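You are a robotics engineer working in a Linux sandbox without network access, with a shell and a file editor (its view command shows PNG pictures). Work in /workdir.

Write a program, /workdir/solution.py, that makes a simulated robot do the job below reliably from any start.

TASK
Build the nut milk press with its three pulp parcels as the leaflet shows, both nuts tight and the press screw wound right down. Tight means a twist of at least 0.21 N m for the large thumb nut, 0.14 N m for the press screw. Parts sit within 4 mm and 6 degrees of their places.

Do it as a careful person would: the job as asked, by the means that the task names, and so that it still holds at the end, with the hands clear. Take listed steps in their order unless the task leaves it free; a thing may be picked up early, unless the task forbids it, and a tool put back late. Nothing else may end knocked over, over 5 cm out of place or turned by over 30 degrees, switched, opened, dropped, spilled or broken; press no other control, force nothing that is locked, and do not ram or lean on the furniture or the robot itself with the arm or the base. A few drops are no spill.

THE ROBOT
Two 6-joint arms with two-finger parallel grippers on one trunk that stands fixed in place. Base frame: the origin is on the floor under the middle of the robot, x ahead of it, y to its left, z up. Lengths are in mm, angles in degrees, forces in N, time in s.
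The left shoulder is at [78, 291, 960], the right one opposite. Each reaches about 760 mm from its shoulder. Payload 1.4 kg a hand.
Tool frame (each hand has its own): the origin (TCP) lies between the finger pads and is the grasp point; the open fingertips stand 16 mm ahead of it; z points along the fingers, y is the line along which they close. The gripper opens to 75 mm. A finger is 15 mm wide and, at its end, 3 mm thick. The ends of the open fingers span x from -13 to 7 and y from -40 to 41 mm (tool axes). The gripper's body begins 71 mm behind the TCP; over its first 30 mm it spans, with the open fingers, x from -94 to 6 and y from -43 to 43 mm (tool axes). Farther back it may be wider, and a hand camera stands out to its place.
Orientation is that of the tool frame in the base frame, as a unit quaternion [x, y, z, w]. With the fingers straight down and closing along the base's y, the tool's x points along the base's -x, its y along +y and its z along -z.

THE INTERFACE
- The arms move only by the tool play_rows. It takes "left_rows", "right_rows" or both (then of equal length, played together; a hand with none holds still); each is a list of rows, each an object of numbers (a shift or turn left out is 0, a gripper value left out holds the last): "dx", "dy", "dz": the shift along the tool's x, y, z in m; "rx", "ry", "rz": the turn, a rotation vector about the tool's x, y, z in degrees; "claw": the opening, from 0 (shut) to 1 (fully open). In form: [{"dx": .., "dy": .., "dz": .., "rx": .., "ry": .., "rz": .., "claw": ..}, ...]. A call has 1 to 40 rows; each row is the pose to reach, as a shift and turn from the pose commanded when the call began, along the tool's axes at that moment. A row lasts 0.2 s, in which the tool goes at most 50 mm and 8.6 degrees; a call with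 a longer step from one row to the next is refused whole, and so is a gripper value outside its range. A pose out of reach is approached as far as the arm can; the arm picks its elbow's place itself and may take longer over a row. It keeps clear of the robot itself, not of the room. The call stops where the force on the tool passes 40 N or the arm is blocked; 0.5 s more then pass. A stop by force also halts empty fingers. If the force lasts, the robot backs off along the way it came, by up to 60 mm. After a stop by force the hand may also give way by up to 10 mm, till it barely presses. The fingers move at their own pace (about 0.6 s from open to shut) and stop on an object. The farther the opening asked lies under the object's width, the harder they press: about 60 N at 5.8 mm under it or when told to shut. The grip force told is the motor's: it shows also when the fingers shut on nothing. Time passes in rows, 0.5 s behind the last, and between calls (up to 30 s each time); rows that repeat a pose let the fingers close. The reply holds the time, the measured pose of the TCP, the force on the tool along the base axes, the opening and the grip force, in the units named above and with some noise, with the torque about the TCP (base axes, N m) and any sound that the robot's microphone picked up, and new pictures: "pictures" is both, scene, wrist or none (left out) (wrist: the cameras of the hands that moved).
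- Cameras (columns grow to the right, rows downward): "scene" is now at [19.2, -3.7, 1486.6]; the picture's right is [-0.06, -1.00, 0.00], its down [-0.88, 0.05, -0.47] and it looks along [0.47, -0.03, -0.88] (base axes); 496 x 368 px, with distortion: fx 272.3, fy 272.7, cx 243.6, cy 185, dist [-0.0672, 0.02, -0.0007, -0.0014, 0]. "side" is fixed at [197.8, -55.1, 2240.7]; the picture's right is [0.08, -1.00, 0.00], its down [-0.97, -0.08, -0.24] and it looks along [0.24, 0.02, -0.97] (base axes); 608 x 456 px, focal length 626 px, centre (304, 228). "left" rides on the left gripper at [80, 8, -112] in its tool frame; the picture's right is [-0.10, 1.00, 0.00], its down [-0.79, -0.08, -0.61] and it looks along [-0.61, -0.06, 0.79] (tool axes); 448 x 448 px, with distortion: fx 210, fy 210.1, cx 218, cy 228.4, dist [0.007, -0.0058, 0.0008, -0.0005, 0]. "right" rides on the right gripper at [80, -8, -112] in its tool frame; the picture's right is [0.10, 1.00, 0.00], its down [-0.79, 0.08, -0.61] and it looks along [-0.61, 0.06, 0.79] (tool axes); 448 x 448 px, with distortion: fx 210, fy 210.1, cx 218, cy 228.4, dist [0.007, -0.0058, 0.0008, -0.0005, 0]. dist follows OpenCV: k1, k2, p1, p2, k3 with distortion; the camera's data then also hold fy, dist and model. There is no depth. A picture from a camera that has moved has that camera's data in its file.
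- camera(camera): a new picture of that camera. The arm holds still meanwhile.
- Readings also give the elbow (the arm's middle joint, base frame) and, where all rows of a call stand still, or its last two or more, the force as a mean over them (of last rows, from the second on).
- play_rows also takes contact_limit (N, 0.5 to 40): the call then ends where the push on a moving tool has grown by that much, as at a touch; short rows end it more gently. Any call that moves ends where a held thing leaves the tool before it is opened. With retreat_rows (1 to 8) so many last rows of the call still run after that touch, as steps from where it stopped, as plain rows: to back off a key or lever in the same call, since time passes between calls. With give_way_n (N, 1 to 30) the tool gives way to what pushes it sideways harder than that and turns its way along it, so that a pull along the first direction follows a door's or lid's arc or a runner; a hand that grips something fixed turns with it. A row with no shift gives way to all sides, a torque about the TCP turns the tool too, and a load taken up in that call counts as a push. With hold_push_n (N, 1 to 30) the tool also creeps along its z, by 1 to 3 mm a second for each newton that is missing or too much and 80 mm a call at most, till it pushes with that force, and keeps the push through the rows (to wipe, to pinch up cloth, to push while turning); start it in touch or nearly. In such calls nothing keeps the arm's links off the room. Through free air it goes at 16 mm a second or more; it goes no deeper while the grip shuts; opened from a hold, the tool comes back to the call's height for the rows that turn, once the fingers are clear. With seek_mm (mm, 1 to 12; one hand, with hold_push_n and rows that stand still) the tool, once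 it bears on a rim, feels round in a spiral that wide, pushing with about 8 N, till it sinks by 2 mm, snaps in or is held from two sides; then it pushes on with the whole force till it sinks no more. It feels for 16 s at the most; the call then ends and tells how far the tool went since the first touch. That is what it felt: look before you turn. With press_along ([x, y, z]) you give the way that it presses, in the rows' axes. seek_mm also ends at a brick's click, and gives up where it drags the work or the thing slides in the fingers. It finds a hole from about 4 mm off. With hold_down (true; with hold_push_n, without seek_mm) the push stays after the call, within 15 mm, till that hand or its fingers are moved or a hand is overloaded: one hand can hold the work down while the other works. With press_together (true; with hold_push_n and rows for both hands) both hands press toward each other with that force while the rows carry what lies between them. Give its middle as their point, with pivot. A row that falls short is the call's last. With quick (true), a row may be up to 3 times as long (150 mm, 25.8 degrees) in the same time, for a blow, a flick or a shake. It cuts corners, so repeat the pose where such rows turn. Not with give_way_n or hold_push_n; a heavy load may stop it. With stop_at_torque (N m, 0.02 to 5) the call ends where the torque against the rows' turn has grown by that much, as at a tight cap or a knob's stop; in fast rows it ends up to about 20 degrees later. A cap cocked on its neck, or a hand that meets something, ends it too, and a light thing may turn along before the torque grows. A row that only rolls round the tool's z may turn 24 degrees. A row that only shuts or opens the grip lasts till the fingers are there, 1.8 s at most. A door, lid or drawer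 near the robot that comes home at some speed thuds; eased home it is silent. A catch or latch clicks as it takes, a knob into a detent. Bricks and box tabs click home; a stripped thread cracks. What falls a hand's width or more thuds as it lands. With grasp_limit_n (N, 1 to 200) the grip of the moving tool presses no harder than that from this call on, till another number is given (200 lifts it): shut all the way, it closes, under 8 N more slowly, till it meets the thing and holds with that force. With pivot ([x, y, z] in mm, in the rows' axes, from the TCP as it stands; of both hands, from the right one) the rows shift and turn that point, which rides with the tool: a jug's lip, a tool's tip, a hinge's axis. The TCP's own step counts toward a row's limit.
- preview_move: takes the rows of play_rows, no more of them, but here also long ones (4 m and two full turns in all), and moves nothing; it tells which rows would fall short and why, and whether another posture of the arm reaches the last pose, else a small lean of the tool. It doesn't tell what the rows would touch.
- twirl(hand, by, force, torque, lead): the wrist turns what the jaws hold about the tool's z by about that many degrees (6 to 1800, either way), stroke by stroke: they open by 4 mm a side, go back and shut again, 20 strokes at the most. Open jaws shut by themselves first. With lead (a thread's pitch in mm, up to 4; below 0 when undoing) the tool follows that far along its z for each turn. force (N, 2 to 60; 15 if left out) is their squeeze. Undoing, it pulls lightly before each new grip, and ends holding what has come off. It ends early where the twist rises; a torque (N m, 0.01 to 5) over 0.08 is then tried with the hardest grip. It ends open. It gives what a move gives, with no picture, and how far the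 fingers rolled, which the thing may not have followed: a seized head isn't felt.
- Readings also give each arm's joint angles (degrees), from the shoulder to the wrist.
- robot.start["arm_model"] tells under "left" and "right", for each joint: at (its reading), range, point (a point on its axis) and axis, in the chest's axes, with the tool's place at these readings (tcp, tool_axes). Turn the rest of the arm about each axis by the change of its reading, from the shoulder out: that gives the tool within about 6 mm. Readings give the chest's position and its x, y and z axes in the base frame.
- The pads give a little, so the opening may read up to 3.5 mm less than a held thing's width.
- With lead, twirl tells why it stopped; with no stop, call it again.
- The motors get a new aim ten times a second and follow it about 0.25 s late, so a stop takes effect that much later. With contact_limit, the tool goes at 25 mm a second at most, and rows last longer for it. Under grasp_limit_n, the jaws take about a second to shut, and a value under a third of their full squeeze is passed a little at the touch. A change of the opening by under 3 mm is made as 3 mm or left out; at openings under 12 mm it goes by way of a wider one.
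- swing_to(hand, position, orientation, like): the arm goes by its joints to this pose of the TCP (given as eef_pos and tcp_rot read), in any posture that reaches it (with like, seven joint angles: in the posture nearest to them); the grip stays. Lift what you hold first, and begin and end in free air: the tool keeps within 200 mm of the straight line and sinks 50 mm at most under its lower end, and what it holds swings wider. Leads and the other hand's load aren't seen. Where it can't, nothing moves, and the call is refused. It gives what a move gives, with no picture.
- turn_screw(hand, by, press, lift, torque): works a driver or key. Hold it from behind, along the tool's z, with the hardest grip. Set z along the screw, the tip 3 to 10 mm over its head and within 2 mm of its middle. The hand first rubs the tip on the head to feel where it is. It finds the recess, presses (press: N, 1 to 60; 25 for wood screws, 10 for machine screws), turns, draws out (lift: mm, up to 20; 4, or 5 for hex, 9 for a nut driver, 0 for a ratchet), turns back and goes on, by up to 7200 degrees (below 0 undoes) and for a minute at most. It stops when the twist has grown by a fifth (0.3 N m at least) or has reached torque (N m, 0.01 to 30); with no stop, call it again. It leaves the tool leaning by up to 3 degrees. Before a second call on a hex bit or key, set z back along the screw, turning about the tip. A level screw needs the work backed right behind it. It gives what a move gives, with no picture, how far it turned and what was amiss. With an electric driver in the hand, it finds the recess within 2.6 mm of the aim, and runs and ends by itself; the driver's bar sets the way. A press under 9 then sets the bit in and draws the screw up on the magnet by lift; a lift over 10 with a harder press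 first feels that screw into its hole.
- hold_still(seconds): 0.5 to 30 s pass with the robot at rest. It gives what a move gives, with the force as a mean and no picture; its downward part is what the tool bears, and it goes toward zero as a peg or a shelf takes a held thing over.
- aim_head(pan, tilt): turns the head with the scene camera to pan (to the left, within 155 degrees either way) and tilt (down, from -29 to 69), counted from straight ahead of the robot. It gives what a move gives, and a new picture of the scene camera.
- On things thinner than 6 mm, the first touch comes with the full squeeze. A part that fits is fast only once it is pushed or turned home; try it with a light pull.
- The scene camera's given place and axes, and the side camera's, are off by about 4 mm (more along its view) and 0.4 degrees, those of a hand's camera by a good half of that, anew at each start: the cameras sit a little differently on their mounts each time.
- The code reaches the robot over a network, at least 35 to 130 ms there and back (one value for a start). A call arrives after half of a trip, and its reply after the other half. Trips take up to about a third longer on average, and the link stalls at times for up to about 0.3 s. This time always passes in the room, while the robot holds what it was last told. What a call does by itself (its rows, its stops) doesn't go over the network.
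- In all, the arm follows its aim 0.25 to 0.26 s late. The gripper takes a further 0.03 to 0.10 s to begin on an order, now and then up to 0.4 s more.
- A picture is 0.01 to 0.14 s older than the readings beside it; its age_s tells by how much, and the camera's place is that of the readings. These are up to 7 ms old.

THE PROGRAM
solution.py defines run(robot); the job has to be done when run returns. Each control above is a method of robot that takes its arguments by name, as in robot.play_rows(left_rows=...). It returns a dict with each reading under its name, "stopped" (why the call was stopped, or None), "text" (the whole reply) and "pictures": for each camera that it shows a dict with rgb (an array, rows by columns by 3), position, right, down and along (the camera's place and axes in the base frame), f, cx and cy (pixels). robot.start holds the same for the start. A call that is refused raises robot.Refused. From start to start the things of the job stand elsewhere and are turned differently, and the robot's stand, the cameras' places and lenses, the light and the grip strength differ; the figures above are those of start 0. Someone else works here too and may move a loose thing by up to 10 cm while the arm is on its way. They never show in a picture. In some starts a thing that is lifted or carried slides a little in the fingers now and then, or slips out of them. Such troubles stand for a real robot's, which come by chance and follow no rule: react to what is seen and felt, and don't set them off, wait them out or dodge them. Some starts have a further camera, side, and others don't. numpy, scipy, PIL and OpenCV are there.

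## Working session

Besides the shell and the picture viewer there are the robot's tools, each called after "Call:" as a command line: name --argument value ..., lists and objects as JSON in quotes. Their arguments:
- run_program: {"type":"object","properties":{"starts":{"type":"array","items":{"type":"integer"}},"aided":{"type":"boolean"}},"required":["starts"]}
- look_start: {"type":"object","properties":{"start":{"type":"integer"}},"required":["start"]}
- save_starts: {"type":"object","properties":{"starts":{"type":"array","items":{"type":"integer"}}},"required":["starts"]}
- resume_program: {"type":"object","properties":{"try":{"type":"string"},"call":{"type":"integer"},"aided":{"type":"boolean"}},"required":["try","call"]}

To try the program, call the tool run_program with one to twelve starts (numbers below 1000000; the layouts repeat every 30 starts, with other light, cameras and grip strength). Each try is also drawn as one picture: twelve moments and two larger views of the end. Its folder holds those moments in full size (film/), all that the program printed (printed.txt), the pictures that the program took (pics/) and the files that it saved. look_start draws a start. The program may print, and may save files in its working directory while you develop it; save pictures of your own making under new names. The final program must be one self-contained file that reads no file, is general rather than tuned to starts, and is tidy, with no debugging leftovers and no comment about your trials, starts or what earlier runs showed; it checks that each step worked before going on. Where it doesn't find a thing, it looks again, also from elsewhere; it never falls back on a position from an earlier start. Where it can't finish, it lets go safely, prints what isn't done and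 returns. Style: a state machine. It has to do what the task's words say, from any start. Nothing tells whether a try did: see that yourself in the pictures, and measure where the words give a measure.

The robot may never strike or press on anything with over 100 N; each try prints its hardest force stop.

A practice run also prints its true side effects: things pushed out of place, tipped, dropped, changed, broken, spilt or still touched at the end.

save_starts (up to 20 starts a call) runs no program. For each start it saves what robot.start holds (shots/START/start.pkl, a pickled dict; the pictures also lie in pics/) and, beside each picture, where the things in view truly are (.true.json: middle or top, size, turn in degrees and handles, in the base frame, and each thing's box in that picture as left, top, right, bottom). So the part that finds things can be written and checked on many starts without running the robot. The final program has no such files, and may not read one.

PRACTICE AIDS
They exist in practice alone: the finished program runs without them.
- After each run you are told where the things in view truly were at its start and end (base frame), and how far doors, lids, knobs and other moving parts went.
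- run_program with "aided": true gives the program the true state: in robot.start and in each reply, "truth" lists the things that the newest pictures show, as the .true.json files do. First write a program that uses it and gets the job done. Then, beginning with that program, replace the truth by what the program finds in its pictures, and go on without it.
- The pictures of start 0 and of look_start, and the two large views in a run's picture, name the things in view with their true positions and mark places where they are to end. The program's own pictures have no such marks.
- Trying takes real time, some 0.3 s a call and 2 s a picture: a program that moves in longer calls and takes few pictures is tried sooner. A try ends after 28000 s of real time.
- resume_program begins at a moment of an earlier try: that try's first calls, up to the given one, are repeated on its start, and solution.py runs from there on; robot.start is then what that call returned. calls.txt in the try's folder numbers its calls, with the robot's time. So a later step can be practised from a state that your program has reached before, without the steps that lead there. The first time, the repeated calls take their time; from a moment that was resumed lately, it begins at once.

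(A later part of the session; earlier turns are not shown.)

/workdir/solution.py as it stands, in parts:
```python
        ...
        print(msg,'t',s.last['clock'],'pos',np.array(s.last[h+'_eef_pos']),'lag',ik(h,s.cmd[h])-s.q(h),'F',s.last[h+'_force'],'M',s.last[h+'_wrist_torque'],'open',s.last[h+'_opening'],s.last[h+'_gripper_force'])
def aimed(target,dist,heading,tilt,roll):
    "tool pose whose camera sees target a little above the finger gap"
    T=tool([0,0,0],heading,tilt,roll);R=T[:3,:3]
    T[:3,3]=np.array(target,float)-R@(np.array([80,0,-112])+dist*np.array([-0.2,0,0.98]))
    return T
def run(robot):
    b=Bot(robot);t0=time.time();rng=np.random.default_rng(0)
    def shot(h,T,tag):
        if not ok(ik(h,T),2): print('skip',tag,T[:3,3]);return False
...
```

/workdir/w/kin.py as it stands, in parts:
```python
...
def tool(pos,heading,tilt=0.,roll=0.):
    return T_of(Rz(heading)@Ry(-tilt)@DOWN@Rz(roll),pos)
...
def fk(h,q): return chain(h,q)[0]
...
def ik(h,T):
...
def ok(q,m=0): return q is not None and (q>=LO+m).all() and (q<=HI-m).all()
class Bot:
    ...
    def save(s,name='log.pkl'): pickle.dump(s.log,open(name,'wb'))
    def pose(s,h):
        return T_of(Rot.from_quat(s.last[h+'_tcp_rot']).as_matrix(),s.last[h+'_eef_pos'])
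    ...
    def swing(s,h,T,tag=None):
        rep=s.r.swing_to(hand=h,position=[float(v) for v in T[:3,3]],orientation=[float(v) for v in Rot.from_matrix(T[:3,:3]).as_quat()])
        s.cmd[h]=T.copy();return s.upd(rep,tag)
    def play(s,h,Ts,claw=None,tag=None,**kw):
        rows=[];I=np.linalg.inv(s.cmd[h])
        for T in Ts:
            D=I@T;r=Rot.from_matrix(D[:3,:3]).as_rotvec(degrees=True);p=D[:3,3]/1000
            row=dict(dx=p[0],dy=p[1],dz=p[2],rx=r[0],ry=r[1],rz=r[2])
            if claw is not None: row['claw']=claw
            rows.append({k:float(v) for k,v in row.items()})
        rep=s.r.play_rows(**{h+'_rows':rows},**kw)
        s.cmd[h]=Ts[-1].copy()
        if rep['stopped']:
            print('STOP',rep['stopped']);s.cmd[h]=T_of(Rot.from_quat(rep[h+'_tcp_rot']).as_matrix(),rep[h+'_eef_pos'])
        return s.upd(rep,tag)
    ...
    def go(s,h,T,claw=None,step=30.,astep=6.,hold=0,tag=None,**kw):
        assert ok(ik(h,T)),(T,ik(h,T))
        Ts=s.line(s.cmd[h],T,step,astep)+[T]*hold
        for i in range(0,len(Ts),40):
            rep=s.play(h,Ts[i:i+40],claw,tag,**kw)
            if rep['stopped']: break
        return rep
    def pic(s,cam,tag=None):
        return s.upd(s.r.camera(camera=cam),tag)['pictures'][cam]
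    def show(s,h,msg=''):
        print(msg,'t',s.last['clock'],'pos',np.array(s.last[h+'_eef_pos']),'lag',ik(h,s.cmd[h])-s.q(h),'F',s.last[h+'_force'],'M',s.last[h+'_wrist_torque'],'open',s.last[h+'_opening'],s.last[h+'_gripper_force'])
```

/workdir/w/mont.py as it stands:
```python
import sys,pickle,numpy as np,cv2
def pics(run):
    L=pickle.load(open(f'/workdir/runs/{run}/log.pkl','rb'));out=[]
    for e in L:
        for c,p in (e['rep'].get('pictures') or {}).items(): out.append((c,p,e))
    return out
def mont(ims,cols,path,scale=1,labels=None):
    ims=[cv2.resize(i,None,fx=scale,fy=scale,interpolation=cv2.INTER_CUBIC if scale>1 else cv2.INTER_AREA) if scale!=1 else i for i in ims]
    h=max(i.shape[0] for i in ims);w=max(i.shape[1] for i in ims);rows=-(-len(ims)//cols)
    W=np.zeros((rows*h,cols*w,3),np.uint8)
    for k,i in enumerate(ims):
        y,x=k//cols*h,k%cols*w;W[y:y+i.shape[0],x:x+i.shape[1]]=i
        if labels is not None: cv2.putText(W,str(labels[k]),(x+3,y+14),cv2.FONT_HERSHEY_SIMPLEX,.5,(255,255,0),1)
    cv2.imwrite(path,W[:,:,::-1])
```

View /workdir/w/a.png

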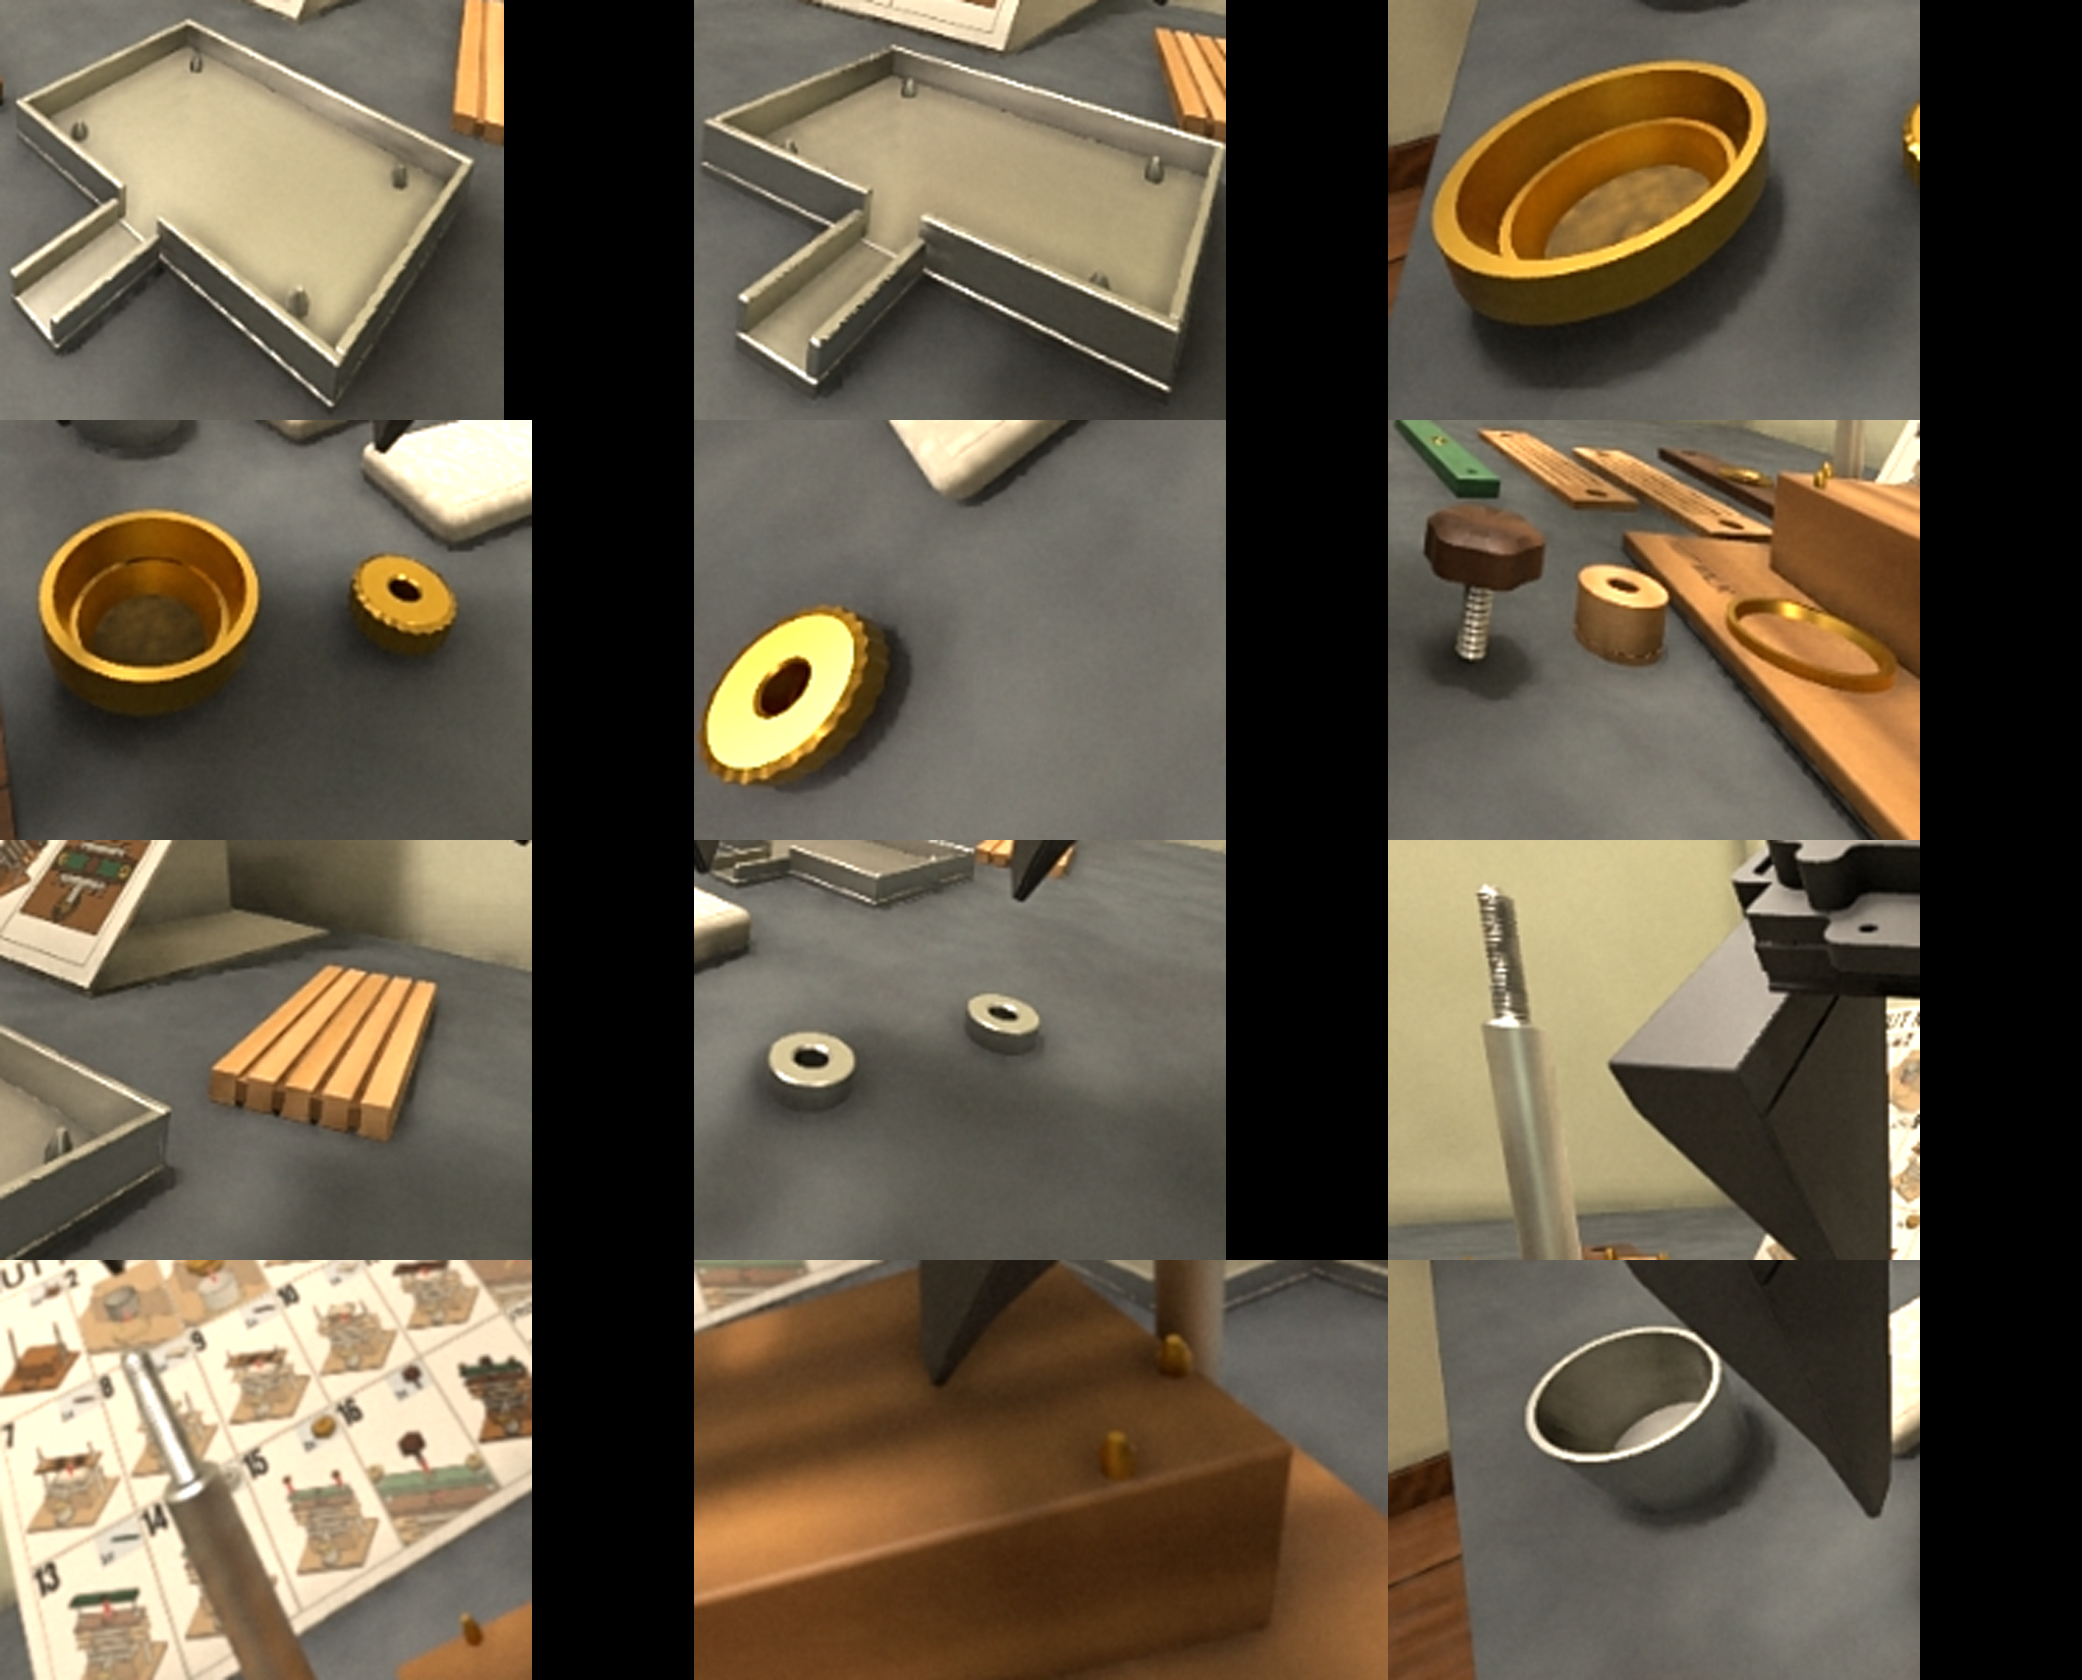

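```bash
cd /workdir; python3 - <<'E'
s=open('w/kin.py').read()
s=s.replace("""        if rep['stopped']:
            print('STOP',rep['stopped'])""","""        short=[v for k,v in rep.items() if 'out of reach' in k]
        if rep['stopped'] or short:
            print('STOP',rep['stopped'],short)""")
s=s.replace("""    def pic(s,cam""","""    def goj(s,h,T,claw=None,hold=0,tag=None,speed=1.,**kw):
        a,b=ik(h,s.cmd[h]),ik(h,T);assert ok(b),(T,b)
        n=1
        while True:
            Ts=[fk(h,a+(b-a)*i/n) for i in range(n+1)]
            if all(np.linalg.norm(A[:3,3]-B[:3,3])<45*speed and np.degrees(Rot.from_matrix(A[:3,:3].T@B[:3,:3]).magnitude())<8*speed for A,B in zip(Ts,Ts[1:])): break
            n+=1
        Ts=Ts[1:]+[T]*hold
        for i in range(0,len(Ts),40):
            rep=s.play(h,Ts[i:i+40],claw,tag,**kw)
            if rep['stopped']: break
        return rep
    def pic(s,cam""")
s+='''
def aimed(target,dist,heading,tilt,roll):
    T=tool([0,0,0],heading,tilt,roll);R=T[:3,:3]
    T[:3,3]=np.array(target,float)-R@(np.array([80,0,-112])+dist*np.array([-0.2,0,0.98]))
    return T
def shift(T,d):
    T=T.copy();T[:3,3]+=d;return T
'''
open('w/kin.py','w').write(s)
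E
cat w/kin.py > solution.py; cat >> solution.py <<'E'
def run(robot):
    b=Bot(robot);h='left'
    b.swing('right',tool([300,-300,980],0,0))
    b.swing(h,tool([300,400,1000],0,0))
    # look at the left hand with the right camera
    for roll in (0,90,-90):
        b.goj(h,tool([380,100,1000],-30,20,roll),hold=2)
        b.goj('right',tool([330,-130,1120],70,90,0),hold=2);b.pic('right','hand')
    b.goj(h,tool([380,100,1000],-30,20,-90),hold=4,claw=0);b.pic('right','hand');b.pic(h,'closed')
    b.goj(h,tool([380,100,1000],-30,20,0),hold=4,claw=0);b.pic('right','hand')
    b.goj(h,tool([380,100,1000],-30,20,0),hold=4,claw=0.35);b.pic('right','hand');b.pic(h,'closed')
    b.goj(h,tool([380,100,1000],-30,20,0),hold=4,claw=0.7);b.pic(h,'closed')
    b.goj('right',tool([300,-300,980],0,0))
    # post
    b.goj(h,tool([400,375,980],12,45),claw=1)
    b.go(h,tool([420,378,860],12,45),hold=2);b.pic(h)
    T=tool([490,391,840],12,45);b.go(h,T,hold=2,step=15);b.pic(h);b.show(h)
    b.go(h,T,claw=0,hold=5);b.show(h,'closed');b.pic(h)
    for k in range(1,9):
        b.go(h,shift(T,[15*k,0,0]),step=8);b.show(h,'push')
    b.pic('side');b.pic('scene')
    T=b.pose(h)
    for k in range(1,6):
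        b.go(h,shift(T,[0,0,15*k]),step=8);b.show(h,'lift')
    b.pic(h)
    b.go(h,T,step=8);b.go(h,T,claw=1,hold=4)
    b.go(h,shift(T,[-80,-15,40]));b.go(h,tool([400,375,1000],12,45))
    # board
    b.goj(h,tool([540,560,860],30,40,90),claw=0)
    T=tool([566,540,790],30,40,90);b.go(h,T,hold=2)
    for k in range(1,9):
        b.go(h,shift(T,[0,0,-6*k]),step=8);b.show(h,'press')
    b.pic(h)
    T=b.cmd[h]
    for k in range(1,5):
        b.go(h,shift(T,[-12*k,0,0]),step=6);b.show(h,'drag')
    b.pic(h);b.pic('side')
    b.go(h,shift(b.cmd[h],[0,0,120]))
    # holder
    b.goj(h,tool([300,400,950],0,0),claw=1)
    T=tool([299,340,770],10,0,-80);b.goj(h,shift(T,[0,0,120]),claw=0.7,hold=2);b.pic(h)
    b.go(h,T,step=15,hold=2);b.pic(h)
    b.go(h,T,claw=0,hold=5);b.show(h,'closed')
    for k in range(1,5):
        b.go(h,shift(T,[0,-20*k,5]),step=10);b.show(h,'holder')
    b.go(h,b.cmd[h],claw=0.7,hold=4);b.go(h,shift(b.cmd[h],[0,0,150]));b.pic('side')
    b.save()
E
```

```text
(no output)
```

Call:
run_program --starts '[62]'

```text
start 62: the program ran to its end; ended at 110 s after 80 calls; force stops 0; side effects: none; picture: runs/006_start62/film.png
truly, at the start (base frame, mm): press base middle [437.0, 300.0, 846.0], turned -99.0 degrees; catch cup middle [256.0, 125.0, 758.0], turned 0.0 degrees; brass sieve middle [227.0, 7.0, 752.0], turned -123.0 degrees; drip pan middle [538.0, 78.0, 748.0], turned -90.0 degrees; short drain rack middle [706.0, 18.0, 745.0], turned 17.0 degrees; pulp parcel middle [362.0, 115.0, 748.0], turned 13.0 degrees; long press rack middle [381.0, 622.0, 744.0], turned 93.0 degrees; pulp parcel middle [385.0, 31.0, 748.0], turned 2.0 degrees; long press rack middle [464.0, 566.0, 744.0], turned -90.0 degrees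; pulp parcel middle [326.0, -162.0, 748.0], turned -92.0 degrees; pressing board middle [566.0, 580.0, 748.0], turned 86.0 degrees; red thrust block middle [193.0, 517.0, 748.0], turned -39.0 degrees; green cross bar middle [281.0, 640.0, 747.0], turned 95.0 degrees; steel collar middle [455.0, -86.0, 744.0], turned 76.0 degrees; steel collar middle [394.0, -63.0, 744.0], turned 132.0 degrees; large thumb nut middle [299.0, -14.0, 747.0], turned -95.0 degrees
truly, at the end (base frame, mm): press base middle [506.0, 345.0, 850.0], turned -116.0 degrees; catch cup middle [256.0, 125.0, 758.0], turned 0.0 degrees; brass sieve middle [227.0, 7.0, 752.0], turned -123.0 degrees; drip pan middle [538.0, 78.0, 748.0], turned -90.0 degrees; short drain rack middle [706.0, 18.0, 745.0], turned 17.0 degrees; pulp parcel middle [362.0, 115.0, 748.0], turned 13.0 degrees; long press rack middle [381.0, 622.0, 744.0], turned 93.0 degrees; pulp parcel middle [385.0, 31.0, 748.0], turned 2.0 degrees; long press rack middle [462.0, 565.0, 744.0], turned -90.0 degrees; pulp parcel middle [326.0, -162.0, 748.0], turned -92.0 degrees; pressing board middle [563.0, 582.0, 748.0], turned 86.0 degrees; red thrust block middle [193.0, 517.0, 748.0], turned -39.0 degrees; green cross bar middle [281.0, 640.0, 747.0], turned 95.0 degrees; steel collar middle [455.0, -86.0, 744.0], turned 76.0 degrees; steel collar middle [394.0, -63.0, 744.0], turned 132.0 degrees; large thumb nut middle [299.0, -14.0, 747.0], turned -95.0 degrees
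 [-1.0, 2.0, -16.4] M [0.57, -1.32, -0.12] open 14.4 51.7
lift t 60.2 pos [576.  411.2 862.8] lag [-0.01 -5.15 -3.96  3.43 -0.8  -1.67] F [-3.6, -0.5, -17.0] M [0.99, -1.67, -0.31] open 14.7 52.0
press t 73.5 pos [561.  537.6 788.9] lag [-0.27  1.65 -0.8  -1.91  1.16 -0.71] F [-6.2, -1.3, 2.1] M [-0.06, 0.14, -0.11] open 0.0 34.7
press t 74.4 pos [560.5 537.3 781. ] lag [-0.27  1.41 -0.77 -2.1   1.16 -0.71] F [-5.3, -0.9, 2.7] M [-0.1, 0.11, -0.12] open 0.0 34.5
press t 75.2 pos [561.6 537.8 777.7] lag [-0.27  1.69 -0.77 -2.07  1.16 -0.71] F [-6.0, -1.5, 3.5] M [-0.07, 0.14, -0.11] open 0.0 35.2
press t 76.1 pos [562.5 538.2 773.7] lag [-0.27  1.88 -0.81 -2.03  1.16 -0.71] F [-4.3, 0.2, 1.8] M [-0.06, 0.12, -0.05] open 0.0 34.3
press t 76.9 pos [562.2 538.1 765.7] lag [-0.27  1.58 -0.77 -1.67  1.16 -0.71] F [-5.3, -1.0, 2.7] M [-0.1, 0.12, -0.09] open 0.0 34.6
press t 77.8 pos [564.3 538.9 765. ] lag [-0.17  2.2  -0.87 -1.49  0.86 -0.71] F [-7.8, -2.8, 6.0] M [-0.09, 0.14, -0.11] open 0.0 34.9
press t 78.7 pos [567.4 541.  764.6] lag [-0.17  2.43 -0.8  -0.7   0.36 -0.61] F [-8.5, -3.2, 6.1] M [-0.04, 0.11, -0.07] open 0.0 35.0
press t 79.5 pos [570.6 542.9 764. ] lag [-0.07  2.78 -0.76  0.02 -0.04 -0.61] F [-7.0, -2.2, 7.0] M [-0.09, 0.09, -0.07] open 0.0 35.1
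drag t 80.7 pos [570.4 545.5 763.8] lag [ 0.12  1.09  1.77  0.63 -0.46 -0.32] F [2.9, -0.1, 5.3] M [-0.07, 0.03, -0.06] open 0.0 34.9
drag t 81.8 pos [566.  544.9 763.7] lag [ 0.54 -0.01  1.95  3.7  -0.69 -0.32] F [5.4, 1.6, 1.1] M [-0.02, 0.05, 0.0] open 0.0 34.5
drag t 82.8 pos [554.6 546.7 764. ] lag [ 0.49 -0.14  2.1   4.03 -1.04 -0.09] F [6.5, 3.0, 0.8] M [-0.08, 0.08, -0.03] open 0.0 34.7
drag t 83.9 pos [540.7 551.6 763.5] lag [ 0.16 -0.29  2.13  4.31 -1.51 -0.14] F [6.8, 3.1, 0.4] M [-0.1, 0.06, 0.08] open 0.0 34.8
closed t 101.4 pos [300.4 343.8 778.4] lag [-0.44  1.65  0.64 -1.79 -0.3  -0.94] F [-5.5, 2.4, 10.4] M [0.04, -1.26, 0.11] open 27.9 52.0
holder t 102.7 pos [299.3 335.4 779.2] lag [-1.41  0.63  1.4  -1.73 -3.   -2.01] F [0.0, 7.1, 9.0] M [-0.06, -0.09, -0.11] open 0.0 35.4
holder t 103.8 pos [299.8 331.4 779.8] lag [-2.17  1.1   1.66 -2.06 -7.2  -1.97] F [0.2, 11.5, 10.3] M [0.01, -0.08, -0.08] open 0.0 35.6
holder t 104.9 pos [301.3 323.7 779.8] lag [ -2.67   1.23   1.94  -2.37 -10.7   -2.27] F [0.0, 13.0, 12.8] M [0.19, 0.03, -0.08] open 0.0 35.3
holder t 106.0 pos [300.2 267.3 778.8] lag [-0.34  0.73  0.82 -1.65 -2.   -1.44] F [1.0, 0.2, 3.3] M [0.1, 0.12, -0.04] open 0.0 35.6
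```

```bash
cd /workdir; cut -c1-170 runs/006_start62/printed.txt | head -16; cd w; python3 -c "
from mont import *
P=pics('006_start62');print(len(P))
mont([np.clip((p['rgb'][::-1,::-1] if c in('left','right') else p['rgb'][:448,80:528])*1.4,0,255).astype(np.uint8) for c,p,e in P],5,'a.png',0.9,range(len(P)))
"
```

```text
 t 42.7 pos [481.7 386.7 846. ] lag [ 0.24  2.45 -1.64 -0.91  0.24 -0.14] F [-13.3, -4.0, 7.0] M [0.4, -0.82, 0.05] open 75.0 0.0
closed t 45.1 pos [483.7 394.1 847.9] lag [ 0.24  2.25 -1.24 -0.61 -1.56 -1.84] F [-13.1, -3.3, 5.7] M [0.53, -0.9, -0.09] open 14.7 51.6
push t 46.5 pos [488.  393.  849.2] lag [ 0.05  3.91 -2.29 -2.72 -1.21 -2.69] F [-22.4, -4.3, 11.4] M [0.85, -0.86, -0.19] open 14.7 52.1
push t 47.6 pos [494.3 394.  851.4] lag [ 0.01  4.87 -1.97 -6.   -1.7  -3.6 ] F [-25.0, -5.7, 15.6] M [0.9, -0.7, -0.3] open 14.7 51.4
push t 48.6 pos [511.6 396.6 851.3] lag [-0.21  4.34 -1.77 -5.46 -1.81 -4.19] F [-24.2, -4.1, 13.9] M [0.91, -0.77, -0.39] open 14.7 52.1
push t 49.7 pos [526.7 399.6 851.8] lag [-0.39  4.24 -1.82 -5.1  -2.03 -4.47] F [-22.8, -2.6, 11.8] M [0.85, -0.8, -0.43] open 15.0 52.1
push t 50.7 pos [542.7 402.2 851.8] lag [-0.45  3.99 -1.94 -4.62 -2.48 -4.62] F [-24.0, -3.2, 11.3] M [0.9, -1.02, -0.38] open 14.7 52.1
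push t 51.8 pos [558.4 405.  851.9] lag [-0.68  3.79 -2.15 -3.81 -2.65 -4.75] F [-22.4, -1.7, 8.5] M [0.87, -0.95, -0.42] open 14.7 52.0
push t 52.8 pos [575.1 408.4 852. ] lag [-0.89  3.57 -2.18 -3.05 -2.93 -4.87] F [-23.5, -2.1, 9.1] M [1.05, -1.24, -0.37] open 14.7 51.8
push t 53.9 pos [589.8 409.9 852. ] lag [-0.98  3.65 -2.58 -2.53 -3.02 -5.08] F [-22.8, -1.7, 7.1] M [1.03, -1.29, -0.41] open 14.7 51.9
lift t 55.9 pos [589.1 411.4 854.4] lag [-0.01 -1.18 -1.18  2.27 -0.4  -0.27] F [-5.9, -0.5, -2.2] M [0.69, -1.71, -0.07] open 14.7 52.0
lift t 57.0 pos [589.1 411.9 855.1] lag [-0.11 -2.35 -2.65  4.92 -0.4  -0.37] F [-4.6, -0.9, -10.5] M [0.83, -1.89, -0.06] open 14.7 51.8
lift t 58.1 pos [586.7 411.6 857.2] lag [-0.01 -3.47 -3.33  5.42 -0.5  -0.97] F [-4.9, -0.7, -14.4] M [1.05, -2.04, -0.16] open 15.0 51.5
lift t 59.1 pos [582.3 411.3 859.8] lag [-0.01 -4.34 -3.63  4.79 -0.6  -1.47] F [-1.0, 2.0, -16.4] M [0.57, -1.32, -0.12] open 14.4 51.7
lift t 60.2 pos [576.  411.2 862.8] lag [-0.01 -5.15 -3.96  3.43 -0.8  -1.67] F [-3.6, -0.5, -17.0] M [0.99, -1.67, -0.31] open 14.7 52.0
press t 73.5 pos [561.  537.6 788.9] lag [-0.27  1.65 -0.8  -1.91  1.16 -0.71] F [-6.2, -1.3, 2.1] M [-0.06, 0.14, -0.11] open 0.0 34.7
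21
```

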